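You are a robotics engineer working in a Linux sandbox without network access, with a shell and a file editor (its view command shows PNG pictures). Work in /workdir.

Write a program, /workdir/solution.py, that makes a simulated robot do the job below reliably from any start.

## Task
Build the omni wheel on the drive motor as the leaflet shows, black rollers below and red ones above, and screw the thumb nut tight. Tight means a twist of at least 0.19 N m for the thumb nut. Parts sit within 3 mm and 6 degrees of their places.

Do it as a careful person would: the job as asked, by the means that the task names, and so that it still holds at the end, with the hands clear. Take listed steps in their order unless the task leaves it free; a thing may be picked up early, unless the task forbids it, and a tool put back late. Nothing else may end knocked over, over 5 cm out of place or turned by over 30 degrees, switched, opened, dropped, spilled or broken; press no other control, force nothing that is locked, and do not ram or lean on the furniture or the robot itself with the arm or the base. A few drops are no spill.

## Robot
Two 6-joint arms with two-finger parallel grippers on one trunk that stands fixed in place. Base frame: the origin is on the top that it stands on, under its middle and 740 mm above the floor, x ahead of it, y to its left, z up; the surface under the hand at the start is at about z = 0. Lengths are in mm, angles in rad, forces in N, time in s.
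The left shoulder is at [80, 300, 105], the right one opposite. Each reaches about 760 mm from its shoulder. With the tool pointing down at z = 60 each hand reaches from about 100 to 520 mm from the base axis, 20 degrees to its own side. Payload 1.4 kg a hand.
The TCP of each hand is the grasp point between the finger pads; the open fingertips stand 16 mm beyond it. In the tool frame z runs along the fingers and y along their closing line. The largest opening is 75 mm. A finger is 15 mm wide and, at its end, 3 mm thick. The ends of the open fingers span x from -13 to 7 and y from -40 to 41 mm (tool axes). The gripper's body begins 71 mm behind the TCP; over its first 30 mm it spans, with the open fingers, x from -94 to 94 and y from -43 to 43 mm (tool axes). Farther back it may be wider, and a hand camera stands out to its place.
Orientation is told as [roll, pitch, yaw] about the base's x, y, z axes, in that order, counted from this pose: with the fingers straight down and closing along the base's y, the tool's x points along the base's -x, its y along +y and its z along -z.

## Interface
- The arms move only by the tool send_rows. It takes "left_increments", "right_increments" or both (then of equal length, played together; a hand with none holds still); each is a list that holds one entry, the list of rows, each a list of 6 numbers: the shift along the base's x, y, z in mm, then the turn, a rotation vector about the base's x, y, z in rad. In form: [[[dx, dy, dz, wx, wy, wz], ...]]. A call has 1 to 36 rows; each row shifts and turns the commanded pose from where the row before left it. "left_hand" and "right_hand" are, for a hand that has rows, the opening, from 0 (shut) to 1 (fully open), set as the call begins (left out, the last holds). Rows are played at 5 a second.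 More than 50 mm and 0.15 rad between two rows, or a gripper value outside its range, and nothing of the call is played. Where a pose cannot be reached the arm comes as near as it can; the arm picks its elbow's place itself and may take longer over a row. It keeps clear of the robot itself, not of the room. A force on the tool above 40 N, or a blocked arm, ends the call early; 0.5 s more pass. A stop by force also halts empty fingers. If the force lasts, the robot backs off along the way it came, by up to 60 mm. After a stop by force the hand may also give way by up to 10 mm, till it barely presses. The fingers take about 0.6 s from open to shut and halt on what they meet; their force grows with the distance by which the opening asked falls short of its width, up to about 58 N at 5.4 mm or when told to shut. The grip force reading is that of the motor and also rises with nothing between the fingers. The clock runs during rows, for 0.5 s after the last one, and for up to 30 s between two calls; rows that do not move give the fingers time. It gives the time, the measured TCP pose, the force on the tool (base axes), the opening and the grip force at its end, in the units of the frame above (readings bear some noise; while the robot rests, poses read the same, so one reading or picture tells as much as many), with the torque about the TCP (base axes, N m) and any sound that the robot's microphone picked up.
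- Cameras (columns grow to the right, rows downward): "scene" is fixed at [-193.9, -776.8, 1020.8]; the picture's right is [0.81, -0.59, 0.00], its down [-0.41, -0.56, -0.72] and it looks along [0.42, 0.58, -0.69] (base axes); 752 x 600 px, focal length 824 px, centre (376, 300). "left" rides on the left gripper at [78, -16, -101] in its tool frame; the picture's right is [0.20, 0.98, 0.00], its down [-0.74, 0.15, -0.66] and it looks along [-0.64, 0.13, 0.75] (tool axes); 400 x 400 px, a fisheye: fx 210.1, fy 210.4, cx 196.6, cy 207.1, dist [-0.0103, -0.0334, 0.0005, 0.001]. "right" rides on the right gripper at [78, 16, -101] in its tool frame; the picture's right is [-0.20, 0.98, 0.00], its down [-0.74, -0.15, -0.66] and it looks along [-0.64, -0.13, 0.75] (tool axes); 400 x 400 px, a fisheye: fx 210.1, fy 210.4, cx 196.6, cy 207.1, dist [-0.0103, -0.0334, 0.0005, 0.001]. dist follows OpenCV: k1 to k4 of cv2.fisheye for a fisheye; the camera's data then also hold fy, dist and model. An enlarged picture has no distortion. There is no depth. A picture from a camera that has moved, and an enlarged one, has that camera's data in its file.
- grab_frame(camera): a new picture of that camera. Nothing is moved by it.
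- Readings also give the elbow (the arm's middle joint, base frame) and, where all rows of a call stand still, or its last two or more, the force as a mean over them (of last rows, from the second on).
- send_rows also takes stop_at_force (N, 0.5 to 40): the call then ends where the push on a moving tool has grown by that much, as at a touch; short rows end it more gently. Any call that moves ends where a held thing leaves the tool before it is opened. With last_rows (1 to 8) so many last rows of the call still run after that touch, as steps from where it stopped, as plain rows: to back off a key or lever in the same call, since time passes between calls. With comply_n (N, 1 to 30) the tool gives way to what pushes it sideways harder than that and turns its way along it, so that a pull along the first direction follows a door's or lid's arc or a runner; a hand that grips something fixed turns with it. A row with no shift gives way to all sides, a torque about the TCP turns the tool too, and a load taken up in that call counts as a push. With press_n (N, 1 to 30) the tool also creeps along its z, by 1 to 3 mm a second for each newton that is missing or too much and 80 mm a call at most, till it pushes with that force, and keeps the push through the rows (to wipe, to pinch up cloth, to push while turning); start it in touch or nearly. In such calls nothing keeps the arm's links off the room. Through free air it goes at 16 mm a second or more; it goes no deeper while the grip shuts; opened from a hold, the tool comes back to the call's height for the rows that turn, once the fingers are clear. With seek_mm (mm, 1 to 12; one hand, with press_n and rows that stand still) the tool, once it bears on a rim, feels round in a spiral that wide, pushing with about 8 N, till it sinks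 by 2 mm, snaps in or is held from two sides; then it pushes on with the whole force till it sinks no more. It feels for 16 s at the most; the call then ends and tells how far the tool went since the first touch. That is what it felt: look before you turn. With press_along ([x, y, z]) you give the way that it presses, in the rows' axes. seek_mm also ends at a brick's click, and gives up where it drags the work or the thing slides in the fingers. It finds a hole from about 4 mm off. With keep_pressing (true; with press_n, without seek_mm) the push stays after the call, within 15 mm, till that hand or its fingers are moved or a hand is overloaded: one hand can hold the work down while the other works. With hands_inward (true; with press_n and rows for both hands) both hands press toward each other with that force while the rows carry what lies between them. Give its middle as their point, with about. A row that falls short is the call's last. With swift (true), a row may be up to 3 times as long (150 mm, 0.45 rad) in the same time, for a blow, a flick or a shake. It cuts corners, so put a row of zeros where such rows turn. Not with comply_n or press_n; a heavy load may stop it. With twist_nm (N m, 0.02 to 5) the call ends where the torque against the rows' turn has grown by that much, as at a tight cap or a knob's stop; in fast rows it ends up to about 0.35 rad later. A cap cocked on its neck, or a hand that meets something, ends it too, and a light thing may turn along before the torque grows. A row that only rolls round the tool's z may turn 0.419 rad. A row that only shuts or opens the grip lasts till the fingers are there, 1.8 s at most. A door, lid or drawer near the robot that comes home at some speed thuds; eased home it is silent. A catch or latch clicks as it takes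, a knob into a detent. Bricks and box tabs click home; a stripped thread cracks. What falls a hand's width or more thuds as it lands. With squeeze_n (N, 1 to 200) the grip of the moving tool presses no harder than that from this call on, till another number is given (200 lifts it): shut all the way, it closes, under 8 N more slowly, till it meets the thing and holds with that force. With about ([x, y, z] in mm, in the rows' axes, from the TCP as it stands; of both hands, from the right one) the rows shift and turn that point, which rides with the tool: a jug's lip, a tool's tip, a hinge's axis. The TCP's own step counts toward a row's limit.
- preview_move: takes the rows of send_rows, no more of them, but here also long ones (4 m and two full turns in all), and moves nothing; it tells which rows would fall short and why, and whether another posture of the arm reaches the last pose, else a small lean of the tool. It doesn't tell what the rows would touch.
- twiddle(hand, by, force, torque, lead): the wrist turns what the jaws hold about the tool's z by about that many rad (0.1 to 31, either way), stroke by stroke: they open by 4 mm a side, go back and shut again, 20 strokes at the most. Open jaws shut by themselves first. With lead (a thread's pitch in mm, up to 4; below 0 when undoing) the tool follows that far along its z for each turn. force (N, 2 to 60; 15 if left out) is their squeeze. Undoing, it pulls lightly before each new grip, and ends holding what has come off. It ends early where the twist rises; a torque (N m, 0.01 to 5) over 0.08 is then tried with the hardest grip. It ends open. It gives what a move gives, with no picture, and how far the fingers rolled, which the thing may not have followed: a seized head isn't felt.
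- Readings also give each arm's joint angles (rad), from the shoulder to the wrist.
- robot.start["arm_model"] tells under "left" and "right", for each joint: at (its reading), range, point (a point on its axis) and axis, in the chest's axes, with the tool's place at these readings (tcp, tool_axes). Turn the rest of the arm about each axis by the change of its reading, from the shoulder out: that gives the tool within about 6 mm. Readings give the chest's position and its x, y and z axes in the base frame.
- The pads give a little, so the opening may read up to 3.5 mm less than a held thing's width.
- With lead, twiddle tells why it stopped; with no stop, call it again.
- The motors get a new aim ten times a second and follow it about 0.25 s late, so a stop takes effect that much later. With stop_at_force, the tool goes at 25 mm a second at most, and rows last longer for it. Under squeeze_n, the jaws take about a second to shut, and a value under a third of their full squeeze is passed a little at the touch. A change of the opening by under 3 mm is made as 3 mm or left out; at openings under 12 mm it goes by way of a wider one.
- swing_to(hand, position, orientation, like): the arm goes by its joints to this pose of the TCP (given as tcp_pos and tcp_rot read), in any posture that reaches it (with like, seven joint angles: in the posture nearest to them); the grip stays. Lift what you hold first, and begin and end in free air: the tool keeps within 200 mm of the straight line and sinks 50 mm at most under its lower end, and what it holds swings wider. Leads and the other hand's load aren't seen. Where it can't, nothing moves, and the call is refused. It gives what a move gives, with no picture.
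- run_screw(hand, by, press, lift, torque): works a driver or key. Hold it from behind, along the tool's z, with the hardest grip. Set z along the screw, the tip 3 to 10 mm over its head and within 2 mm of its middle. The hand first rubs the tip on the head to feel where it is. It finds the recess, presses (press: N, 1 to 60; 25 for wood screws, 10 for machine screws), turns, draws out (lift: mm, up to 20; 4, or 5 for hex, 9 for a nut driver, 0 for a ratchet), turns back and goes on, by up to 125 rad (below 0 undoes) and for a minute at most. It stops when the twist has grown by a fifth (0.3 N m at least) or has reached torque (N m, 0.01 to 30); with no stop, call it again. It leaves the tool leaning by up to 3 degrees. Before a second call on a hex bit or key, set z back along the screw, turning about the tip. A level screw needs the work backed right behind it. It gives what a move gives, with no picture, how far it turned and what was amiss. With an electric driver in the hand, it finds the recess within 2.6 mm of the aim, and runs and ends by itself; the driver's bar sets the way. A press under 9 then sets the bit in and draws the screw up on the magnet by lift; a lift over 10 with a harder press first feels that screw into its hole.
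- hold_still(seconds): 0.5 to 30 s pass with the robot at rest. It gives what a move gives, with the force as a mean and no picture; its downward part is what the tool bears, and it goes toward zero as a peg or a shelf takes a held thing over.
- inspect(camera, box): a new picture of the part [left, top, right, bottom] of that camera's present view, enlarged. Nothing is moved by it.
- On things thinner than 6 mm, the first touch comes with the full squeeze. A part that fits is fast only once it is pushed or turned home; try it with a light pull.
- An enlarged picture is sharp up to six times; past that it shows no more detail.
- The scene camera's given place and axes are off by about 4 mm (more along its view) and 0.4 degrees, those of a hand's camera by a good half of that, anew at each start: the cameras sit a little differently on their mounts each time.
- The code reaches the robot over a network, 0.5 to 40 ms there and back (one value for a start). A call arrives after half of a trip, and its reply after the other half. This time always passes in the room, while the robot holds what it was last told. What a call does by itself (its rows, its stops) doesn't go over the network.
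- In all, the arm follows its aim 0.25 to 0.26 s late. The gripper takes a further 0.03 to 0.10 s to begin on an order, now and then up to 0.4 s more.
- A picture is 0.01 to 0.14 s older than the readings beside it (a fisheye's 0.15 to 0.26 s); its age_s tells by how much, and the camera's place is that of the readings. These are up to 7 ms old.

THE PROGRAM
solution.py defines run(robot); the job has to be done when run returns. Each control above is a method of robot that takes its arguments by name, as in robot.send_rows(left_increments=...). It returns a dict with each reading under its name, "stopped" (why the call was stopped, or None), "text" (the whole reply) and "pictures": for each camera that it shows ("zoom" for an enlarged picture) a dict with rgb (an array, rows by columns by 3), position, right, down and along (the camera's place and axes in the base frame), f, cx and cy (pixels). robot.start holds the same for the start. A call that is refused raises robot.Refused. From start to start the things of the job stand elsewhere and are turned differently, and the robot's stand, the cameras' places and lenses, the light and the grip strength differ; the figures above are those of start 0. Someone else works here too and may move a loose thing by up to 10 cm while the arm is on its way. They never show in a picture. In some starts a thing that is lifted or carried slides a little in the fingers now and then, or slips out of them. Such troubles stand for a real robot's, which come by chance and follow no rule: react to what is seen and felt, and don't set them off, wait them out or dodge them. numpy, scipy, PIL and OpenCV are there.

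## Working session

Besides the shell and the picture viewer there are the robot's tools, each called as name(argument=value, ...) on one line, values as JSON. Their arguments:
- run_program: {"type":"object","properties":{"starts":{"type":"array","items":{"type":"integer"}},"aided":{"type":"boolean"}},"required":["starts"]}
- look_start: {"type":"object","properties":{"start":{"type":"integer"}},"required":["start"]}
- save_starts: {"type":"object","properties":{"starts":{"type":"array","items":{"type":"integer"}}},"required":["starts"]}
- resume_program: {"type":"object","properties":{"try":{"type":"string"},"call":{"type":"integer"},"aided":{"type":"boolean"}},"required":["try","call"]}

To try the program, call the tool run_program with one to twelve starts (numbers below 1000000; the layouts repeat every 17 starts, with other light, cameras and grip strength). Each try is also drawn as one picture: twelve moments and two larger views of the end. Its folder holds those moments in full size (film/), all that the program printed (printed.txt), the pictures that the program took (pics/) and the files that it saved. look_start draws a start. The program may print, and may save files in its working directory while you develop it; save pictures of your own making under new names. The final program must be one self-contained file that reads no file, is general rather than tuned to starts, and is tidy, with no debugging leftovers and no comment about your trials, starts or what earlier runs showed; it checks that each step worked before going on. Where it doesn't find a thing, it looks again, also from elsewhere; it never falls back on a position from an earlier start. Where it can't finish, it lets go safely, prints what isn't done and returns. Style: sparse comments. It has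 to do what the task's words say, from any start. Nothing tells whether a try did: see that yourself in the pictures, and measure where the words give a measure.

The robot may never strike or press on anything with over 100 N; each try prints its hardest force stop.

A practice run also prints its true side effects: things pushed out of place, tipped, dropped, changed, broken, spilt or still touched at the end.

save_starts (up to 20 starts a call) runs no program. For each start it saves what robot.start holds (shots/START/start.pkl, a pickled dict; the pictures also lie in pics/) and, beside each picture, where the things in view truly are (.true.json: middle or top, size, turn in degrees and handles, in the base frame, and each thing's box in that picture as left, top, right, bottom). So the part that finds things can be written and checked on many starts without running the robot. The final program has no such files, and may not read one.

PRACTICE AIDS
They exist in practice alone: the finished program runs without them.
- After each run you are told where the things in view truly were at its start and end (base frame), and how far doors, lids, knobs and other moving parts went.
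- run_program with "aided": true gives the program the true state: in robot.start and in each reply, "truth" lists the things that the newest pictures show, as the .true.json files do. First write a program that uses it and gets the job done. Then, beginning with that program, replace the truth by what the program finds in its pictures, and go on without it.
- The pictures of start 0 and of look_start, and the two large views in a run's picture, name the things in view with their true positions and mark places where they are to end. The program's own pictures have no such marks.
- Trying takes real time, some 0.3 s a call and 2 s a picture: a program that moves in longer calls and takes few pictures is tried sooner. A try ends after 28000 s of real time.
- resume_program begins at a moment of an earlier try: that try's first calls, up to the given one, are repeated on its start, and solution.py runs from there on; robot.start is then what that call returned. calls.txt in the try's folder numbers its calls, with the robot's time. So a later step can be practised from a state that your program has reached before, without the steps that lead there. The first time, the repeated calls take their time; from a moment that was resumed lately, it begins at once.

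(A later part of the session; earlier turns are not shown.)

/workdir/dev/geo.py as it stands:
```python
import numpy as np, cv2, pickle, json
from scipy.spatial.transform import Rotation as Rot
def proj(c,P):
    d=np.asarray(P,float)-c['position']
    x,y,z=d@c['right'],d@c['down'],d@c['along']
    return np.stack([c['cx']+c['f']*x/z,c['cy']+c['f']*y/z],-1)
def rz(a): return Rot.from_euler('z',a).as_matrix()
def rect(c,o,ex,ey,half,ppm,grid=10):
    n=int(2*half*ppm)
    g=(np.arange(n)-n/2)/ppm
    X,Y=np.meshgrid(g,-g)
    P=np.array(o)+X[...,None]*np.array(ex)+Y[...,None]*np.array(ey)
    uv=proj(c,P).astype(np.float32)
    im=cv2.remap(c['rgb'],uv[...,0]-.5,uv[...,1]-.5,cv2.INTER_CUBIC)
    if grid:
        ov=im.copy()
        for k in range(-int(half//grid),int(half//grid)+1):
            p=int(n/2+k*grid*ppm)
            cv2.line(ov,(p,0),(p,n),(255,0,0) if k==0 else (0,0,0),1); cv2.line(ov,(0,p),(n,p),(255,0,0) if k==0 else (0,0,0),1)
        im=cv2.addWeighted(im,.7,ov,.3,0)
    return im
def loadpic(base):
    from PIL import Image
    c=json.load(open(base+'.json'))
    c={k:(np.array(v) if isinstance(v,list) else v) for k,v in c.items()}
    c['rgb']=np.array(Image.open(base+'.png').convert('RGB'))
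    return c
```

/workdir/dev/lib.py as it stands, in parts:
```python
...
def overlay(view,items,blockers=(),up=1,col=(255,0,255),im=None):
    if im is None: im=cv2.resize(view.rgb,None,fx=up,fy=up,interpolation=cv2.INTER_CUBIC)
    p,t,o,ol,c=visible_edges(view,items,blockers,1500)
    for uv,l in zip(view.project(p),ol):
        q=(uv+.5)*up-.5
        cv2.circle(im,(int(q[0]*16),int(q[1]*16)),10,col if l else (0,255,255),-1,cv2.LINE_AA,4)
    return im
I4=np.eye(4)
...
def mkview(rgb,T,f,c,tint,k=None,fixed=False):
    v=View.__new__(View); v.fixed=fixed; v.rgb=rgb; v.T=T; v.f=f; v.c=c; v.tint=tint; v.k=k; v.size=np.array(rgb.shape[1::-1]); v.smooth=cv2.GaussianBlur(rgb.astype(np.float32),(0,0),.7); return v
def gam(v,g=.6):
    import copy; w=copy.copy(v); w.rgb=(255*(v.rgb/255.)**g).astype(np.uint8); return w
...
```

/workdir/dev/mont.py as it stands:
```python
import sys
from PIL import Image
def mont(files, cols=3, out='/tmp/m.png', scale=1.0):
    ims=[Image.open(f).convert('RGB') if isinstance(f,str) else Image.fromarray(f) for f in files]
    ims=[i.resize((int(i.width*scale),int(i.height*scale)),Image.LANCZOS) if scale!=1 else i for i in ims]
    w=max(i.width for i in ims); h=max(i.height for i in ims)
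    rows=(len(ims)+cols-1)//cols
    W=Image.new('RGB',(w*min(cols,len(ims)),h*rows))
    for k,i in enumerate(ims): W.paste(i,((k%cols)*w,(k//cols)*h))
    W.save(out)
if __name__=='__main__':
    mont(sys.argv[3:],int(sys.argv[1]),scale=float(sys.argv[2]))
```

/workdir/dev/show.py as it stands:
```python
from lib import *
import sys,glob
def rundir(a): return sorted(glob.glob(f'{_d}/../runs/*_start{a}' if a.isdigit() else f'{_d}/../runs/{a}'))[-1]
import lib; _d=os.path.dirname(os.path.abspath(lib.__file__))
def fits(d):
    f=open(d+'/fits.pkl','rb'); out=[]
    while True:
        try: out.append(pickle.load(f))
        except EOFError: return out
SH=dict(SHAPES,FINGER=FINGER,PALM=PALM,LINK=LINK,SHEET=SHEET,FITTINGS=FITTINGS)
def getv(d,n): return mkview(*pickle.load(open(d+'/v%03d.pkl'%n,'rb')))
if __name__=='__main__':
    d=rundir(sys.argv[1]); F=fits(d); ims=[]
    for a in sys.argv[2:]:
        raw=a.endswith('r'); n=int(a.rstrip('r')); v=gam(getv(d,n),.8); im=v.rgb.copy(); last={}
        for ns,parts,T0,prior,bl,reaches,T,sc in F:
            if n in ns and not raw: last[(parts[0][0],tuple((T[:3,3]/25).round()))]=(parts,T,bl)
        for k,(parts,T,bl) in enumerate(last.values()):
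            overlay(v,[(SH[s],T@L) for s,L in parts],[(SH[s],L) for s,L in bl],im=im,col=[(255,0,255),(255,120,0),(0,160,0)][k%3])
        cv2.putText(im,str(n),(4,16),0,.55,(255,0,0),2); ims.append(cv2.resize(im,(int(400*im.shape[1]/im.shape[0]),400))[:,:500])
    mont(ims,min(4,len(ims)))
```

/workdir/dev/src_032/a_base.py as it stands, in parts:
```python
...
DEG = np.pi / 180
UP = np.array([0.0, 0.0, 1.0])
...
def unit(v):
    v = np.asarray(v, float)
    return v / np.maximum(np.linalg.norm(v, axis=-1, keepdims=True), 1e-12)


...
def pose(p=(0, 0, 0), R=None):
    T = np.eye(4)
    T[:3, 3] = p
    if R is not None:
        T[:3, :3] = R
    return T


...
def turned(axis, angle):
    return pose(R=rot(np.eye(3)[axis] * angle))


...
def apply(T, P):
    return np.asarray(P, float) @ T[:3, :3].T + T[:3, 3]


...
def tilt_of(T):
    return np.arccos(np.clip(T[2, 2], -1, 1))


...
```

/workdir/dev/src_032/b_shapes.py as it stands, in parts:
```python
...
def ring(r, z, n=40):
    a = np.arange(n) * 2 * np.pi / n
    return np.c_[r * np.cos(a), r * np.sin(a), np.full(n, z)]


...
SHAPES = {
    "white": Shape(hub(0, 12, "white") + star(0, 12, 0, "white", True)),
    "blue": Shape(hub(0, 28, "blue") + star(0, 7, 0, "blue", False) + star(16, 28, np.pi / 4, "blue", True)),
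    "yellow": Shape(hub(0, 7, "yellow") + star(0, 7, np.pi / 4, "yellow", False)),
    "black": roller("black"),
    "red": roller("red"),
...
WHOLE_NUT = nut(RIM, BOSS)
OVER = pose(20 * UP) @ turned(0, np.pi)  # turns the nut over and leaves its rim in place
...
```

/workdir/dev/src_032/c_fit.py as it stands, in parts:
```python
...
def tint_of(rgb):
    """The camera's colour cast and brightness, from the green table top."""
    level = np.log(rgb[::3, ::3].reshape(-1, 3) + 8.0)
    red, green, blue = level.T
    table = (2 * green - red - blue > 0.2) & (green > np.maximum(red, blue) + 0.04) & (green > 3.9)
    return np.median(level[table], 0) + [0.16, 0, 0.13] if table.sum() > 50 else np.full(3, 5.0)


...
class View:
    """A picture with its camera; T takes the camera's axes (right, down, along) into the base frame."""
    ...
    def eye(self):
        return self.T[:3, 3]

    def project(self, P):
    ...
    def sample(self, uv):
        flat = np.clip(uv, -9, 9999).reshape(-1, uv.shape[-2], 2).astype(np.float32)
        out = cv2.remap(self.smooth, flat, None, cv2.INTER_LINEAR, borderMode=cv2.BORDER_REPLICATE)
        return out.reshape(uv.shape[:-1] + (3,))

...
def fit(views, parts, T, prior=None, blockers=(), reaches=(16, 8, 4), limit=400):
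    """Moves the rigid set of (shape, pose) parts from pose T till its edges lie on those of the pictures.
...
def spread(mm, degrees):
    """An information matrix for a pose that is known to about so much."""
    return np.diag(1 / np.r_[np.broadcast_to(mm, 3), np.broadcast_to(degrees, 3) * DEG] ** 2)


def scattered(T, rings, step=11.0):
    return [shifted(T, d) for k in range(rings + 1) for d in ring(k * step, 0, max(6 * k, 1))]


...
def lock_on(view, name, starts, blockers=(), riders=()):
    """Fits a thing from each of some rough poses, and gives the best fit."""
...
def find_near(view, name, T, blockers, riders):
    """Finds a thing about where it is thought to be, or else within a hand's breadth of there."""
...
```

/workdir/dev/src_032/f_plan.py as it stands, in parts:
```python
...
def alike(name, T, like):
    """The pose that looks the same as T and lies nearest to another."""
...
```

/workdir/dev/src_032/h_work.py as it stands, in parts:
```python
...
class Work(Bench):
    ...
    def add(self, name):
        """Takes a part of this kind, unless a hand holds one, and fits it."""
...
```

View /tmp/a.png

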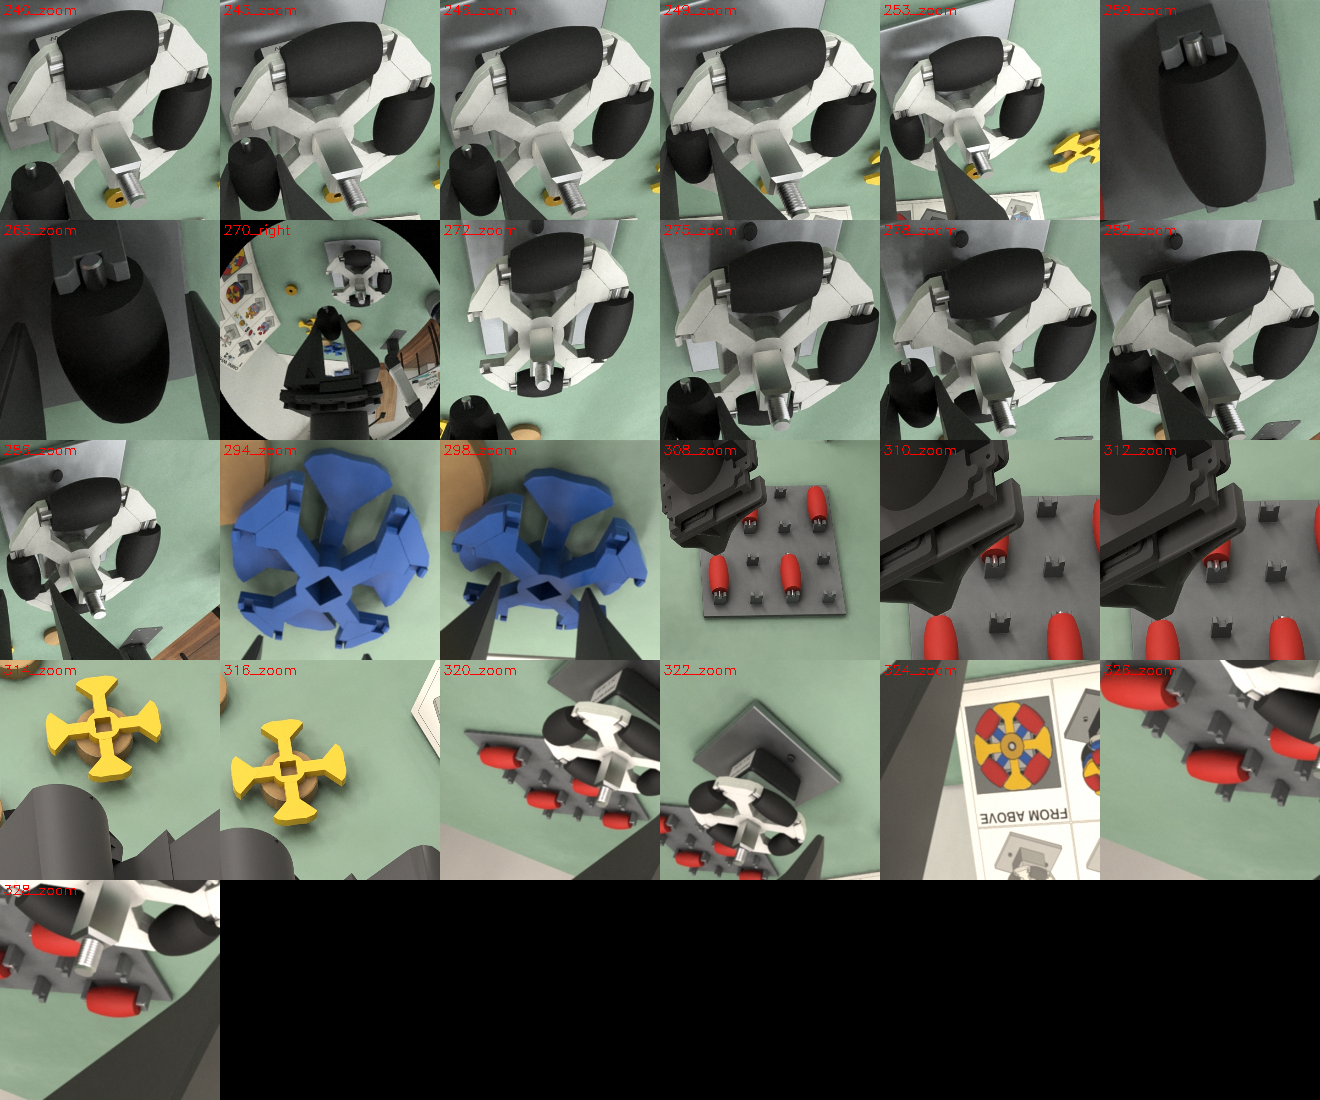

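View /tmp/b.png

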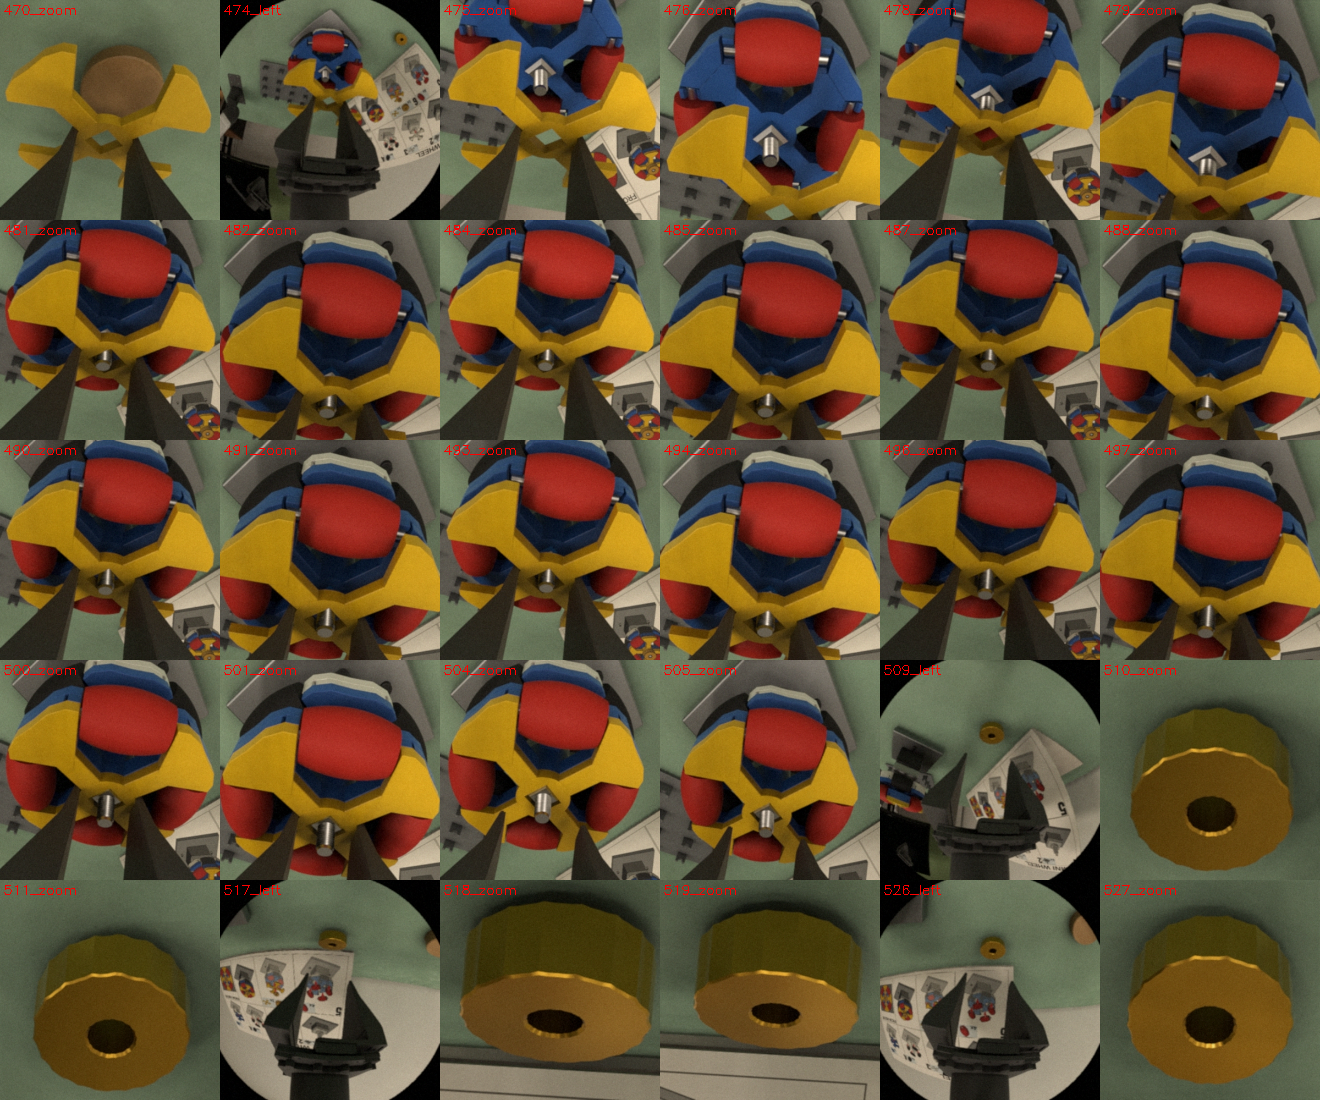

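```bash
cd /workdir/dev; cat lib.py; ls ../runs/032_start198/pics | head -8; cat ../runs/032_start198/pics/511_zoom.json; ls *.py *.sh | tr '\n' ' '; grep -l "way_up\|WHOLE_NUT" *.py exp/*.py
```

```text
import glob, pickle, json, os, time
_d=os.path.dirname(os.path.abspath(__file__))
for _f in sorted(glob.glob(_d+'/src/[a-y]_*.py')):
    exec(compile(open(_f).read(),_f,'exec'))
from mont import mont
from geo import loadpic
np.set_printoptions(precision=2,suppress=True,linewidth=160)
def overlay(view,items,blockers=(),up=1,col=(255,0,255),im=None):
    if im is None: im=cv2.resize(view.rgb,None,fx=up,fy=up,interpolation=cv2.INTER_CUBIC)
    p,t,o,ol,c=visible_edges(view,items,blockers,1500)
    for uv,l in zip(view.project(p),ol):
        q=(uv+.5)*up-.5
        cv2.circle(im,(int(q[0]*16),int(q[1]*16)),10,col if l else (0,255,255),-1,cv2.LINE_AA,4)
    return im
I4=np.eye(4)
def log(*a): pass
def o6(x): return np.r_[x[:3],np.array(x[3:])/DEG]
exec(open(_d+'/exp/common.py').read())
def rectv(view,o,ex,ey,hx,hy,ppm,gam=0.6,grid=10):
    a=(np.arange(int(2*hx*ppm))+.5)/ppm-hx; b=(np.arange(int(2*hy*ppm))+.5)/ppm-hy
    P=np.array(o,float)+a[None,:,None]*np.array(ex,float)+b[:,None,None]*np.array(ey,float)
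    im=cv2.remap(view.rgb,view.project(P).astype(np.float32),None,cv2.INTER_CUBIC)
    im=(255*(im/255.)**gam).astype(np.uint8)
    if grid:
        for u in np.arange(-200,201,grid):
            for w in np.arange(-200,201,grid):
                cv2.circle(im,(int((u+hx)*ppm),int((w+hy)*ppm)),2 if (u==0 or w==0) else 1,(255,0,0) if (u==0 or w==0) else (255,255,0),-1)
    return im
NAMES={'drive':'motor','white':'white','blue':'blue','yellow':'yellow','black':'black','red':'red','thumb':'nut','round':'block','wheel':'leaflet','roller':'rack'}
def tpose(t):
    n=NAMES[t['name'].split()[0]]; c=np.array(t['centre'],float)
    if n not in('black','red'): c[2]-=t['size'][2]/2
    if n in('motor','rack','leaflet','block'): c[2]=0
    return n,upright(c,t['yaw']*DEG)
def layout(s):
    T={}
    for c in ('scene','left','right'):
        for t in json.load(open(f'{_d}/../shots/{s}/pics/000_{c}.true.json'))['things']: T[(t['name'],tuple(t['centre']))]=t
    return [tpose(t) for t in T.values()]
def startof(s): return pickle.load(open(f'{_d}/../shots/{s}/start.pkl','rb'))
def mkview(rgb,T,f,c,tint,k=None,fixed=False):
    v=View.__new__(View); v.fixed=fixed; v.rgb=rgb; v.T=T; v.f=f; v.c=c; v.tint=tint; v.k=k; v.size=np.array(rgb.shape[1::-1]); v.smooth=cv2.GaussianBlur(rgb.astype(np.float32),(0,0),.7); return v
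def gam(v,g=.6):
    import copy; w=copy.copy(v); w.rgb=(255*(v.rgb/255.)**g).astype(np.uint8); return w
def rackof(L):
    rs=[T for n,T in L if n in('red','black')]
    return upright(np.mean([T[:3,3] for T in rs],0)*[1,1,0],yaw_of(rs[0])) if len(rs)==8 else None
def sv(s):
    d=glob.glob(f'{_d}/../runs/016_start{s}')[0]; out,tr=pickle.load(open(d+'/survey.pkl','rb'))
    return {k:mkview(*pickle.load(open(d+'/v%03d.pkl'%n,'rb'))) for k,n in out.items()},[tpose(t) for t in tr]
SV=[17,19,20,21,23,24,27,28,30,31,32,33]
000_left.json
000_left.png
000_right.json
000_right.png
000_scene.json
000_scene.png
001_zoom.json
001_zoom.png
{"position": [431.3, 227.4, 133.7], "right": [0.9018, 0.4235, -0.0868], "down": [0.2533, -0.3549, 0.8999], "along": [0.3503, -0.8335, -0.4273], "f": 1256.1, "cx": 158.0, "cy": 715.4, "age_s": 0.196}build.py c1.py clr.py col.py d1.py e1.py e2.py e3.py ed.py ed1.py f1.py final_032.py fl.sh geo.py hb.py hs.py k1.py kin.py l1.py l2.py lib.py m1.py m2.py m3.py m4.py m5.py mock.py mont.py n10.py n9.py nb.py nb2.py nb3.py ob.py ob2.py old_kin.py p1.py p10.py p2.py p3.py p4.py p5.py p6.py p7.py p8.py p9.py pl.py qs.py rg.py s1.py s2.py s3.py s4.py sc.py sheet.py show.py sp.py sp2.py sp3.py st.py sub.py t1.py t10.py t11.py t2.py t3.py t4.py t5.py t6.py t7.py t8.py t9.py w1.py w2.py final_032.py
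exp/f2.py
```

```bash
cd /workdir/dev; cat geo.py | head -20; cat nb3.py; cat exp/f2.py | head -60; for s in 187 188 189 190 191 192 193 194 195 196 197 198; do echo -n "$s: "; grep -c inspect ../runs/032_start$s/calls.txt; done
```

```text
import numpy as np, cv2, pickle, json
from scipy.spatial.transform import Rotation as Rot
def proj(c,P):
    d=np.asarray(P,float)-c['position']
    x,y,z=d@c['right'],d@c['down'],d@c['along']
    return np.stack([c['cx']+c['f']*x/z,c['cy']+c['f']*y/z],-1)
def rz(a): return Rot.from_euler('z',a).as_matrix()
def rect(c,o,ex,ey,half,ppm,grid=10):
    n=int(2*half*ppm)
    g=(np.arange(n)-n/2)/ppm
    X,Y=np.meshgrid(g,-g)
    P=np.array(o)+X[...,None]*np.array(ex)+Y[...,None]*np.array(ey)
    uv=proj(c,P).astype(np.float32)
    im=cv2.remap(c['rgb'],uv[...,0]-.5,uv[...,1]-.5,cv2.INTER_CUBIC)
    if grid:
        ov=im.copy()
        for k in range(-int(half//grid),int(half//grid)+1):
            p=int(n/2+k*grid*ppm)
            cv2.line(ov,(p,0),(p,n),(255,0,0) if k==0 else (0,0,0),1); cv2.line(ov,(0,p),(n,p),(255,0,0) if k==0 else (0,0,0),1)
        im=cv2.addWeighted(im,.7,ov,.3,0)
from show import *
import glob
exec(open('nb2.py').read().split("def mk")[1].split("def ev")[0].join(["def mk",""]))
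new=mk(18,.6,5.6,10.5); old=SHAPES['nut']
def locks(d):
    f=open(d+'/locks.pkl','rb'); out=[]
    while True:
        try: out.append(pickle.load(f))
        except EOFError: return out
for d in sorted(glob.glob('/workdir/runs/022_start*')):
    row=[]
    for n,name,starts,bl,riders,T,sc in locks(d):
        if name!='nut' or n<0: continue
        v=getv(d,n); r=[]
        for s in (old,new):
            SHAPES['nut']=s
            f=lock_on(v,'nut',starts,[(SH[s],L) for s,L in bl]); r.append(f)
        row.append('%s %.2f>%.2f (%d>%d) %.1f'%('S' if v.fixed else 'W' if v.k is not None else 'Z',r[0].score,r[1].score,r[0].count,r[1].count,norm(r[0].T[:3,3]-r[1].T[:3,3])))
    print(d[-8:],' | '.join(row[:8]))


# experiment: turn the nut the wrong way up (by lying about its side), then let the program right it and fit it
_S={'phase':1,'stood':0}
Bench.due=lambda self: None if self.fitted('nut') else 'nut'
Work.tighten=lambda self: None
def _truth(self):
    r=self.scene.robot.grab_frame(camera='scene')
    log('TRUTH',*[(t['centre'],t['yaw'],t['tilt']) for t in r['truth'] if t['name'].startswith('thumb')])
_wu0=Work.way_up
Work.way_up=lambda self,X: _wu0(self,X)@OVER if _S['phase']==1 else _wu0(self,X)
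_hs0=Work.hold_at_seat
Work.hold_at_seat=lambda self,*a: (np.inf,None) if _S['phase']==1 else _hs0(self,*a)
_sd0=Work.set_down
def _sd(self):
    _sd0(self); _truth(self); lean=tilt_of(self.named('nut')[-1].T)/DEG
    if _S['phase']==1 and lean<30:
        _S['phase']=2; self.failures=0; log('PHASE 2'); raise Setback('phase 2')
    if _S['phase']==2 and 60<lean<120 and not _S['stood'] and int(self.scene.lens.rgb.sum())%2:
        _S['stood']=1; raise Setback('injected while standing')
Work.set_down=_sd
187: 337
188: 266
189: 268
190: 271
191: 319
192: 283
193: 283
194: 282
195: 281
196: 308
197: 267
198: 293
```

```bash
cd /workdir/dev; cat > wu.py <<'EOF'
from show import *
from PIL import Image
def pv(run,n,tint=None):
    f=glob.glob(f'/workdir/runs/{run}/pics/{n:03d}_*.png')[0]; d=json.load(open(f[:-3]+'json')); d['rgb']=np.array(Image.open(f).convert('RGB'))
    return View(d,tint)
def tint(run,side): return tint_of(np.array(Image.open(f'/workdir/runs/{run}/pics/000_{side}.png').convert('RGB')))
def rough(v):
    # the nut is in the middle of the zoom
    d=v.T[:3,:3]@np.r_[(v.size/2-v.c)/v.f,1]; p=v.eye+d*(10-v.eye[2])/d[2]
    starts=[pose(v.eye+(p-v.eye)*k-10*UP) for k in np.arange(.7,1.35,.05)]
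    return max((fit([v],[(SHAPES['nut'],I4)],T,(T,spread(10,8))) for T in starts),key=lambda f:f.score).T
if __name__=='__main__':
    run='032_start198'; t=tint(run,'left'); ims=[]
    for n in (510,511,518,519,527,528):
        v=pv(run,n,t); X=rough(v)
        for k in range(3):
            Y=X@turned(2,k*.3)
            fs=[fit([v],[(WHOLE_NUT,I4)],T,(T,spread(2,3))) for T in (Y,Y@OVER)]
            print(n,v.size,X[:3,3],round(tilt_of(X)/DEG,1),[(round(f.score,2),f.count,round(f.score+f.count/800,2)) for f in fs])
        if n in(511,519):
            for f in fs: ims.append(cv2.resize(overlay(gam(v,.7),[(WHOLE_NUT,f.T)],up=2),(400,400)))
    mont(ims,4)
EOF
python3 wu.py
```

```text
510 [400 400] [489.85  86.43 -39.79] 2.0 [(np.float64(0.45), 147, np.float64(0.63)), (np.float64(0.43), 192, np.float64(0.67))]
510 [400 400] [489.85  86.43 -39.79] 2.0 [(np.float64(0.43), 144, np.float64(0.61)), (np.float64(0.42), 186, np.float64(0.65))]
510 [400 400] [489.85  86.43 -39.79] 2.0 [(np.float64(0.44), 144, np.float64(0.62)), (np.float64(0.44), 189, np.float64(0.67))]
511 [400 400] [487.94  89.57 -38.4 ] 2.2 [(np.float64(0.35), 147, np.float64(0.53)), (np.float64(0.36), 188, np.float64(0.6))]
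511 [400 400] [487.94  89.57 -38.4 ] 2.2 [(np.float64(0.36), 144, np.float64(0.54)), (np.float64(0.34), 186, np.float64(0.58))]
511 [400 400] [487.94  89.57 -38.4 ] 2.2 [(np.float64(0.39), 142, np.float64(0.56)), (np.float64(0.37), 189, np.float64(0.6))]
518 [400 400] [481.85 111.03   1.67] 3.7 [(np.float64(0.66), 150, np.float64(0.85)), (np.float64(0.52), 177, np.float64(0.74))]
518 [400 400] [481.85 111.03   1.67] 3.7 [(np.float64(0.68), 152, np.float64(0.87)), (np.float64(0.51), 183, np.float64(0.74))]
518 [400 400] [481.85 111.03   1.67] 3.7 [(np.float64(0.68), 146, np.float64(0.86)), (np.float64(0.5), 177, np.float64(0.72))]
519 [400 400] [482.23 110.99   1.42] 3.9 [(np.float64(0.71), 150, np.float64(0.9)), (np.float64(0.56), 171, np.float64(0.78))]
519 [400 400] [482.23 110.99   1.42] 3.9 [(np.float64(0.73), 144, np.float64(0.91)), (np.float64(0.56), 174, np.float64(0.78))]
519 [400 400] [482.23 110.99   1.42] 3.9 [(np.float64(0.69), 144, np.float64(0.87)), (np.float64(0.54), 171, np.float64(0.76))]
527 [400 400] [498.92 110.67 -26.03] 6.5 [(np.float64(0.48), 150, np.float64(0.66)), (np.float64(0.47), 192, np.float64(0.71))]
527 [400 400] [498.92 110.67 -26.03] 6.5 [(np.float64(0.47), 150, np.float64(0.65)), (np.float64(0.45), 195, np.float64(0.7))]
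527 [400 400] [498.92 110.67 -26.03] 6.5 [(np.float64(0.5), 150, np.float64(0.69)), (np.float64(0.47), 195, np.float64(0.71))]
528 [400 400] [500.3  111.69 -28.75] 7.8 [(np.float64(0.46), 144, np.float64(0.64)), (np.float64(0.45), 192, np.float64(0.69))]
528 [400 400] [500.3  111.69 -28.75] 7.8 [(np.float64(0.47), 149, np.float64(0.66)), (np.float64(0.43), 194, np.float64(0.68))]
528 [400 400] [500.3  111.69 -28.75] 7.8 [(np.float64(0.45), 146, np.float64(0.64)), (np.float64(0.43), 190, np.float64(0.66))]
```

View /tmp/m.png

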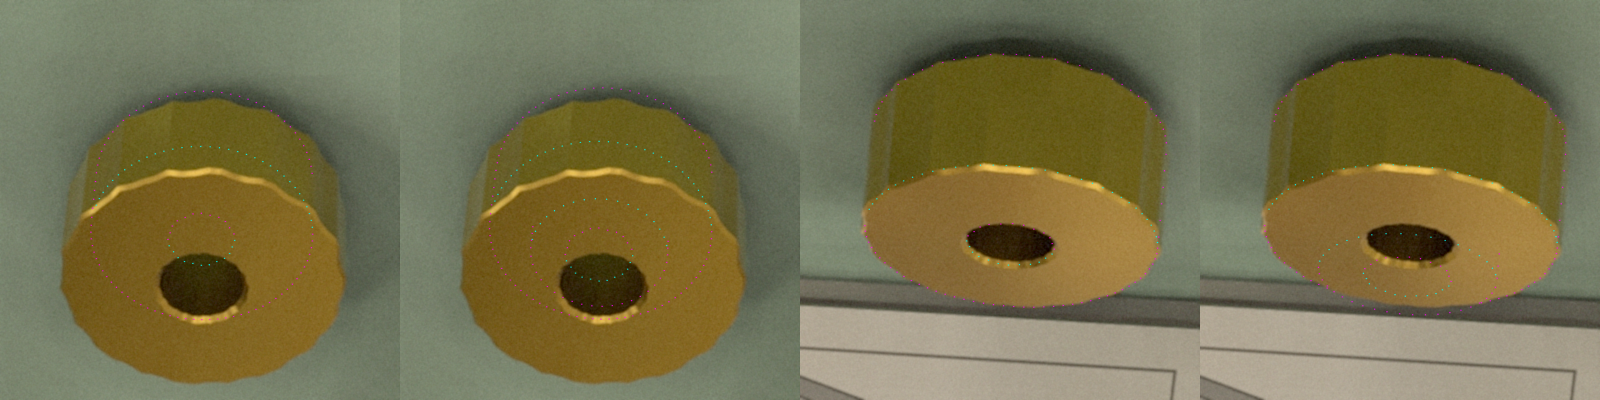

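```bash
cd /workdir/dev; cat > wu2.py <<'EOF'
from wu import *
run='032_start198'; t=tint(run,'left'); ims=[]
for n in (509,526):
  for d in ([0,0,0],[3,-4,0],[-4,3,0]):
    v=pv(run,n,t); T=pose(np.add([479,117,0],d))
    f=find_near(v,'nut',T,[],[]); X=alike('nut',f.T,T); print(n,'spot',round(f.score,2),f.count,X[:3,3],round(tilt_of(X)/DEG,1))
    v=pv(run,n+1,t); known=spread(8,5); parts=[(SHAPES['nut'],I4)]
    found=fit([v],parts,X,(X,known)); print('  see',round(found.score,2),found.count,found.T[:3,3],round(tilt_of(found.T)/DEG,1))
    if found.score<.7:
        r=lock_on(v,'nut',scattered(X,2,5)).T; other=fit([v],parts,r,(r,known)); print('  other',round(other.score,2),other.count,other.T[:3,3],round(tilt_of(other.T)/DEG,1))
        found=other if other.merit>found.merit+.03 else found
    if d[0]==0: ims.append(cv2.resize(overlay(gam(v,.7),[(SHAPES['nut'],found.T)],up=2),(400,400)))
    Y=alike('nut',found.T,X); v=pv(run,n+2,t)
    fs=[fit([v],[(WHOLE_NUT,I4)],T,(T,spread(2,3))) for T in (Y,Y@OVER)]
    print('  way',[(round(float(f.score),2),f.count,round(float(f.score+f.count/800),2)) for f in fs])
    if d[0]==0:
        for f in fs: ims.append(cv2.resize(overlay(gam(v,.7),[(WHOLE_NUT,f.T)],up=2),(400,400)))
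mont(ims,3)
EOF
python3 wu2.py
```

```text
509 spot 0.9 108 [479.78 111.09  -4.78] 2.6
  see 0.64 147 [477.69 116.59   1.06] 2.0
  other 0.63 144 [477.46 116.91   1.39] 2.7
  way [(0.64, 147, 0.82), (0.6, 192, 0.84)]
509 spot 0.9 110 [479.84 110.98  -4.92] 2.5
  see 0.64 147 [477.66 116.68   1.14] 1.9
  other 0.63 144 [477.46 116.93   1.4 ] 2.6
  way [(0.64, 147, 0.82), (0.6, 192, 0.84)]
509 spot 0.92 109 [479.86 110.9   -5.01] 2.7
  see 0.64 147 [477.73 116.41   0.9 ] 2.2
  other 0.64 148 [477.73 116.31   0.83] 2.7
  way [(0.63, 147, 0.82), (0.61, 192, 0.85)]
526 spot 0.83 114 [488.67 111.67  -7.12] 6.4
  see 0.72 148 [482.05 112.22  -0.69] 3.1
  way [(0.77, 148, 0.95), (0.62, 194, 0.86)]
526 spot 0.83 114 [488.65 111.69  -7.11] 6.2
  see 0.73 148 [482.07 112.22  -0.71] 3.2
  way [(0.77, 148, 0.96), (0.62, 194, 0.86)]
526 spot 0.83 115 [488.73 111.63  -7.21] 6.3
  see 0.72 148 [482.08 112.22  -0.72] 3.1
  way [(0.77, 148, 0.96), (0.62, 194, 0.86)]
```

View /tmp/m.png

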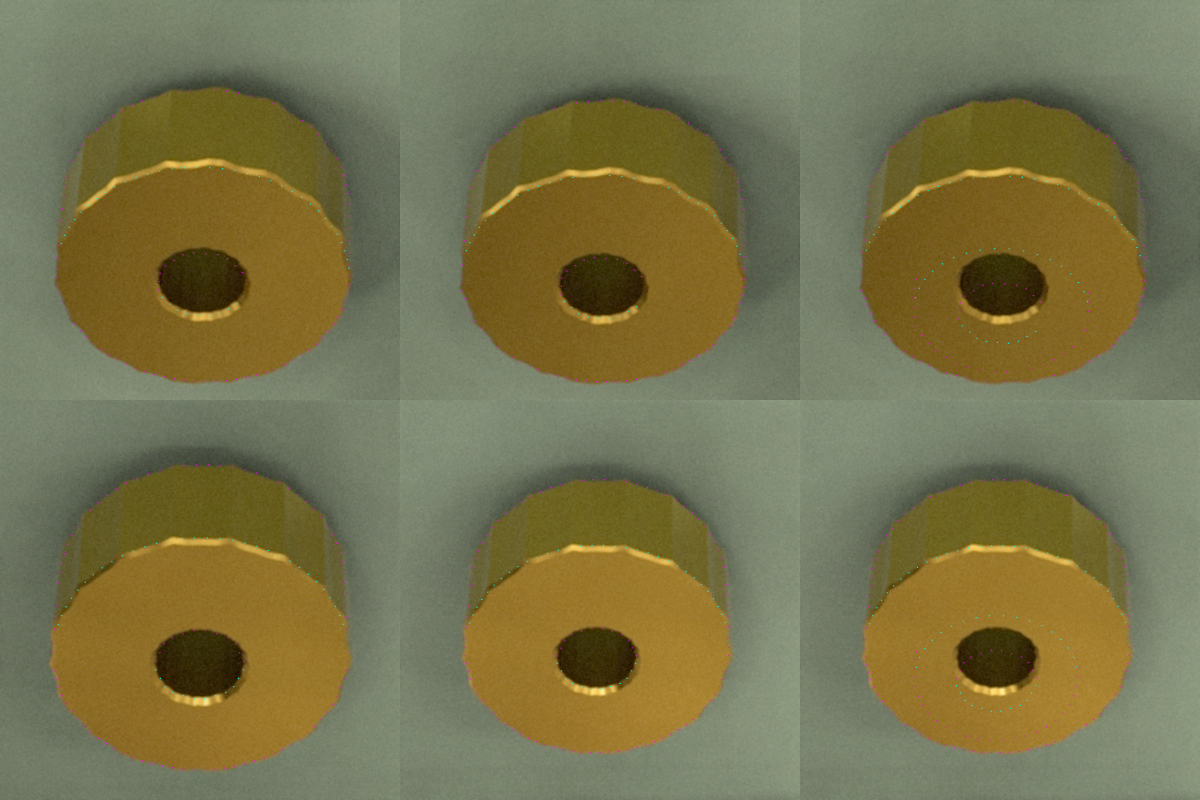

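```bash
cd /workdir/dev; cat exp/dbg.py | head -70; for d in ../runs/031_start*; do echo $d; grep -h "way up\|TRUTH\|PHASE" $d/log.txt | cut -c1-110 | head -24; done | sed 's/np.float64//g' | head -90
```

```text
import pickle, time
np.set_printoptions(precision=1,suppress=True,linewidth=170)
_LOG=open('log.txt','w'); _N=[0]; _V=[]
def log(*a):
    print(*[('%.2f'%x if isinstance(x,(float,np.floating)) else x) for x in a],file=_LOG,flush=True)
def o6(x): return np.r_[x[:3],np.array(x[3:])/DEG]
_view0=Camera.view
def _view(self,data):
    v=_view0(self,data); v.n=_N[0]; _N[0]+=1
    pickle.dump((v.rgb,v.T,v.f,v.c,v.tint,v.k,v.fixed),open('v%03d.pkl'%v.n,'wb')); return v
Camera.view=_view
_fit0=fit
def _nm(s): return next((n for n,x in [*SHAPES.items(),*CLOSE_UPS.items()] if x is s),'FINGER' if s is FINGER else 'PALM' if s is PALM else 'LINK' if s is LINK else 'SHEET' if s is SHEET else 'FITTINGS')
def fit(views,parts,T,prior=None,blockers=(),reaches=(16,8,4),limit=400):
    f=_fit0(views,parts,T,prior,blockers,reaches,limit)
    if limit>=400:
        ns=[getattr(v,'n',-1) for v in views]
        pickle.dump((ns,[(_nm(s),L) for s,L in parts],T,prior,[(_nm(s),L) for s,L in blockers],reaches,f.T,f.score),_FITS); _FITS.flush()
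        log('  fit',ns,_nm(parts[0][0]),'s',f.score,'n',f.count,'d',o6(offset(f.T,T)))
    return f
_FITS=open('fits.pkl','wb')
NAMES={'drive':'motor','white':'white','blue':'blue','yellow':'yellow','black':'black','red':'red','thumb':'nut','round':'block','wheel':'leaflet','roller':'rack'}
def tpose(t):
    n=NAMES[t['name'].split()[0]]; c=np.array(t['centre'],float)
    if n not in('black','red'): c[2]-=t['size'][2]/2
    if n in('motor','rack','leaflet','block'): c[2]=0
    return n,upright(c,t['yaw']*DEG)
def tell(robot,side,*names):
    r=robot.grab_frame(camera=side)
    log('TRUTH',*[(t['name'].split()[0],t['centre'],t['yaw'],t['tilt']) for t in r['truth'] if NAMES[t['name'].split()[0]] in names])
_sb=Setback.__init__
def _sbi(self,*a): log('SETBACK',*a); _sb(self,*a)
Setback.__init__=_sbi
_lock0=lock_on
def lock_on(view,name,starts,blockers=(),riders=()):
    f=_lock0(view,name,starts,blockers,riders)
    pickle.dump((getattr(view,'n',-1),name,starts,[(_nm(s),L) for s,L in blockers],[(_nm(s),L) for s,L in riders],f.T,f.score),_LOCK); _LOCK.flush(); return f
_LOCK=open('locks.pkl','wb')
_survey0=Bench.survey
def _survey(self,d):
    t=time.process_time(); _survey0(self,d)
    log('SURVEY','%.0fs'%(time.process_time()-t),'motor',self.motor[:2,3],yaw_of(self.motor)/DEG,*[(x.name,x.place.round(),round(yaw_of(x.T)/DEG)) for x in self.things[1:]])
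    pickle.dump((self.motor,[(x.name,x.T) for x in self.things]),open('survey%d.pkl'%_N[0],'wb'))
Bench.survey=_survey
_play0=Arm.play; _P=[0]
def _play(self,*a,**k):
    _P[0]+=1
    if _P[0]+_N[0]>1500: raise RuntimeError('budget')
    return _play0(self,*a,**k)
Arm.play=_play
_add0=Work.add
def _add(self,name):
    log('ADD',name,'call',_P[0]+_N[0],'t',self.arm.reply['time'],'cpu',time.process_time()); _add0(self,name)
Work.add=_add
../runs/031_start0
way up 2.74 [((0.68), 142), ((0.48), 186)]
way up 175.34 [((0.46), 169), ((0.69), 149)]
TRUTH ([208.0, 145.0, 17.0], -76.0, 90)
way up 88.18 [((0.53), 185), ((0.75), 152)]
TRUTH ([162.0, 26.0, 8.0], -60.0, 180)
PHASE 2
way up 3.12 [((0.65), 150), ((0.67), 191)]
way up 177.51 [((0.64), 174), ((0.55), 144)]
TRUTH ([187.0, 15.0, 18.0], -46.0, 90)
way up 87.37 [((0.68), 174), ((0.68), 132)]
way up 91.71 [((0.69), 138), ((0.5), 164)]
TRUTH ([183.0, -27.0, 8.0], -45.0, 0)
way up 4.38 [((0.73), 148), ((0.5), 193)]
../runs/031_start1
way up 1.09 [((0.71), 150), ((0.5), 191)]
way up 178.22 [((0.49), 171), ((0.64), 153)]
TRUTH ([187.0, -40.0, 18.0], 44.0, 90)
way up 87.84 [((0.61), 144), ((0.7), 186)]
TRUTH ([147.0, 63.0, 8.0], -15.0, 180)
PHASE 2
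way up 2.69 [((0.63), 145), ((0.63), 189)]
way up 179.62 [((0.66), 174), ((0.56), 144)]
way up 86.61 [((0.6), 115), ((0.7), 102)]
way up 95.83 [((0.81), 172), ((0.58), 156)]
way up 85.39 [((0.55), 163), ((0.77), 169)]
way up 95.27 [((0.7), 183), ((0.6), 147)]
way up 90.59 [((0.56), 155), ((0.78), 169)]
way up 89.07 [((0.74), 144), ((0.56), 188)]
TRUTH ([260.0, 157.0, 8.0], 165.0, 0)
way up 1.04 [((0.69), 142), ((0.47), 186)]
../runs/031_start10
way up 0.13 [((0.77), 144), ((0.56), 185)]
way up 177.45 [((0.5), 174), ((0.7), 144)]
way up 0.36 [((0.77), 148), ((0.57), 192)]
way up 178.13 [((0.51), 172), ((0.71), 144)]
TRUTH ([253.0, 46.0, 18.0], 73.0, 90)
way up 91.34 [((0.55), 176), ((0.73), 146)]
TRUTH
PHASE 2
way up 1.37 [((0.64), 144), ((0.65), 194)]
way up 177.89 [((0.73), 174), ((0.6), 144)]
TRUTH ([209.0, 87.0, 18.0], 134.0, 90)
way up 89.60 [((0.73), 144), ((0.56), 186)]
TRUTH ([218.0, 34.0, 8.0], 93.0, 0)
way up 2.18 [((0.73), 144), ((0.48), 194)]
../runs/031_start2
way up 1.30 [((0.71), 144), ((0.49), 186)]
way up 178.67 [((0.52), 173), ((0.77), 144)]
TRUTH ([253.0, -19.0, 18.0], -88.0, 90)
way up 91.34 [((0.58), 173), ((0.74), 144)]
TRUTH ([131.0, -25.0, 8.0], -83.0, 180)
PHASE 2
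way up 1.56 [((0.61), 149), ((0.62), 192)]
way up 178.53 [((0.74), 175), ((0.63), 144)]
TRUTH ([218.0, -22.0, 17.0], 108.0, 90)
way up 90.00 [((0.55), 162), ((0.81), 172)]
way up 89.72 [((0.75), 144), ((0.57), 182)]
TRUTH ([119.0, 93.0, 8.0], -14.0, 0)
way up 1.34 [((0.73), 144), ((0.5), 188)]
../runs/031_start3
way up 2.47 [((0.73), 145), ((0.59), 189)]
way up 176.73 [((0.55), 172), ((0.76), 146)]
way up 3.75 [((0.71), 150), ((0.54), 191)]
way up 175.98 [((0.5), 169), ((0.68), 144)]
TRUTH ([261.0, -10.0, 17.0], 60.0, 90)
way up 94.08 [((0.54), 182), ((0.69), 148)]
TRUTH ([178.0, 57.0, 8.0], 130.0, 180)
PHASE 2
way up 3.63 [((0.61), 150), ((0.62), 190)]
way up 175.81 [((0.74), 172), ((0.63), 144)]
TRUTH ([195.0, 60.0, 8.0], -84.0, 0)
way up 92.89 [((0.46), 144), ((0.42), 185)]
way up 4.05 [((0.84), 113), ((0.63), 139)]
way up 1.61 [((0.76), 144), ((0.53), 185)]
../runs/031_start5
way up 2.88 [((0.79), 145), ((0.55), 184)]
way up 179.10 [((0.49), 169), ((0.72), 150)]
TRUTH ([232.0, -42.0, 18.0], 136.0, 90)
way up 87.28 [((0.68), 144), ((0.71), 186)]
TRUTH ([382.0, 52.0, 8.0], -82.0, 180)
PHASE 2
way up 3.23 [((0.68), 148), ((0.69), 194)]
way up 176.69 [((0.77), 170), ((0.6), 152)]
way up 2.43 [((0.65), 142), ((0.67), 185)]
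way up 176.75 [((0.72), 173), ((0.62), 144)]
TRUTH ([279.0, -42.0, 18.0], 30.0, 90)
way up 91.25 [((0.78), 152), ((0.63), 182)]
TRUTH ([273.0, 26.0, 8.0], 13.0, 0)
way up 2.03 [((0.69), 144), ((0.55), 186)]
```

```bash
cd /workdir/dev; cat > wu3.py <<'EOF'
from wu import *
data=[]
for d in sorted(glob.glob('/workdir/runs/031_start*')):
    F=[f for f in fits(d) if f[1][0][0]=='FITTINGS']
    for a,b in zip(F[::2],F[1::2]):
        data.append((d[14:],a[0][0],getv(d,a[0][0]),a[2],[(SH[s],L) for s,L in a[4]]))
for d in sorted(glob.glob('/workdir/runs/0[23][03468]_start*')):
    if not os.path.exists(d+'/fits.pkl') or d[14:17]<'023': continue
    seen=set()
    for ns,parts,T0,prior,bl,reaches,T,sc in fits(d):
        if parts[0][0]=='nut' and prior is not None and np.allclose(prior[1],spread(8,5)) and ns[0] not in seen and sc>.45 and os.path.exists(d+'/v%03d.pkl'%ns[0]):
            seen.add(ns[0]); data.append((d[14:],ns[0],getv(d,ns[0]),alike('nut',T,I4),[(SH[s],L) for s,L in bl]))
run='032_start198'; t=tint(run,'left')
for n in (509,526,517):
    v=pv(run,n,t); T=pose([479,117,0]); X=alike('nut',find_near(v,'nut',T,[],[]).T,T)
    X=alike('nut',fit([pv(run,n+1,t)],[(SHAPES['nut'],I4)],X,(X,spread(8,5))).T,T); data.append((run,n+2,pv(run,n+2,t),X,[]))
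out=[]
for run,n,v,X,bl in data:
    X=X if (v.eye-apply(X,10*UP))@X[:3,2]>0 else X@OVER
    fs=[fit([v],[(WHOLE_NUT,I4)],T,(T,spread(2,3)),bl) for T in (X,X@OVER)]
    out.append((run,n,(v.rgb,v.T,v.f,v.c,v.tint,v.k,v.fixed),X,[(f.T,f.score,f.count) for f in fs]))
pickle.dump(out,open('/tmp/wu.pkl','wb')); print(len(out))
EOF
python3 wu3.py; cat > wu4.py <<'EOF'
from wu import *
D=pickle.load(open('/tmp/wu.pkl','rb')); rows=[]
def rough(v,X):
    P=np.array([ring(r,16,48) for r in np.linspace(7.5,15,8)])
    L=np.log(v.sample(v.project(apply(X,P))).mean(2)+8)
    return L
for i,(run,n,vv,X,fs) in enumerate(D):
    v=mkview(*vv); face=unit(v.eye-apply(X,16*UP))@X[:3,2]
    L=rough(v,X); m=(fs[0][1]+fs[0][2]/800)-(fs[1][1]+fs[1][2]/800)
    rows.append((m,float(face),float(L.std(0).mean()),float(np.abs(np.diff(L,axis=0)).mean()),i,run,n))
for r in sorted(rows):
    if r[0]<.1 or r[2]>.04: print('%.2f face %.2f std %.3f diff %.3f'%r[:4],*r[4:])
print('rest',len([r for r in rows if not(r[0]<.1 or r[2]>.04)]),np.percentile([r[2] for r in rows if not(r[0]<.1 or r[2]>.04)],[50,90,100])*100)
EOF
python3 wu4.py
```

```text
145
-0.27 face 0.25 std 0.161 diff 0.072 34 031_start2 125
-0.25 face 0.27 std 0.167 diff 0.097 14 031_start1 70
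-0.25 face 0.33 std 0.146 diff 0.087 17 031_start1 115
-0.24 face 0.35 std 0.230 diff 0.114 70 031_start9 95
-0.22 face 0.19 std 0.135 diff 0.072 15 031_start1 91
-0.19 face 0.36 std 0.203 diff 0.102 51 031_start5 52
-0.17 face 0.45 std 0.277 diff 0.117 26 031_start10 100
-0.15 face 0.45 std 0.184 diff 0.086 33 031_start2 75
-0.15 face 0.41 std 0.281 diff 0.131 43 031_start3 101
-0.15 face 0.15 std 0.106 diff 0.057 64 031_start7 144
-0.15 face 0.64 std 0.088 diff 0.056 10 031_start1 26
-0.15 face 0.50 std 0.155 diff 0.073 16 031_start1 94
-0.14 face 0.47 std 0.282 diff 0.115 12 031_start1 47
-0.14 face 0.42 std 0.306 diff 0.145 53 031_start5 73
-0.13 face 0.47 std 0.289 diff 0.121 139 030_start180 321
-0.13 face 0.44 std 0.130 diff 0.065 4 031_start0 93
-0.11 face 0.63 std 0.105 diff 0.061 58 031_start7 54
-0.10 face 0.47 std 0.287 diff 0.125 62 031_start7 107
-0.09 face 0.83 std 0.097 diff 0.072 63 031_start7 141
-0.09 face 0.03 std 0.138 diff 0.076 13 031_start1 67
-0.08 face 0.54 std 0.139 diff 0.073 49 031_start5 31
-0.07 face 0.86 std 0.128 diff 0.072 59 031_start7 78
-0.07 face 0.49 std 0.208 diff 0.091 60 031_start7 81
-0.07 face 0.63 std 0.220 diff 0.106 25 031_start10 97
-0.07 face 0.77 std 0.163 diff 0.096 52 031_start5 70
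-0.07 face 0.65 std 0.260 diff 0.125 69 031_start9 92
-0.07 face 0.73 std 0.177 diff 0.093 3 031_start0 90
-0.06 face 0.77 std 0.186 diff 0.109 50 031_start5 49
-0.06 face 0.86 std 0.120 diff 0.078 42 031_start3 98
-0.06 face 0.84 std 0.085 diff 0.053 32 031_start2 72
-0.06 face 0.64 std 0.487 diff 0.203 140 030_start180 341
-0.06 face 0.81 std 0.100 diff 0.072 5 031_start0 129
-0.05 face 0.71 std 0.226 diff 0.116 68 031_start9 64
-0.05 face 0.80 std 0.119 diff 0.067 11 031_start1 44
-0.04 face 0.69 std 0.222 diff 0.104 61 031_start7 104
-0.02 face 0.69 std 0.022 diff 0.024 142 032_start198 511
-0.02 face 0.68 std 0.168 diff 0.080 44 031_start3 118
0.07 face 0.73 std 0.024 diff 0.021 85 023_start111 264
0.08 face 0.83 std 0.023 diff 0.020 37 031_start3 35
0.09 face 0.63 std 0.036 diff 0.021 78 023_start104 239
0.09 face 0.73 std 0.022 diff 0.017 76 023_start103 246
0.09 face 0.65 std 0.017 diff 0.019 55 031_start5 93
0.09 face 0.73 std 0.018 diff 0.019 143 032_start198 528
0.09 face 0.80 std 0.019 diff 0.019 79 023_start105 314
0.10 face 0.67 std 0.013 diff 0.013 73 023_start101 275
0.16 face 0.95 std 0.102 diff 0.052 116 028_start104 276
rest 99 [1.35 2.26 3.9 ]
```

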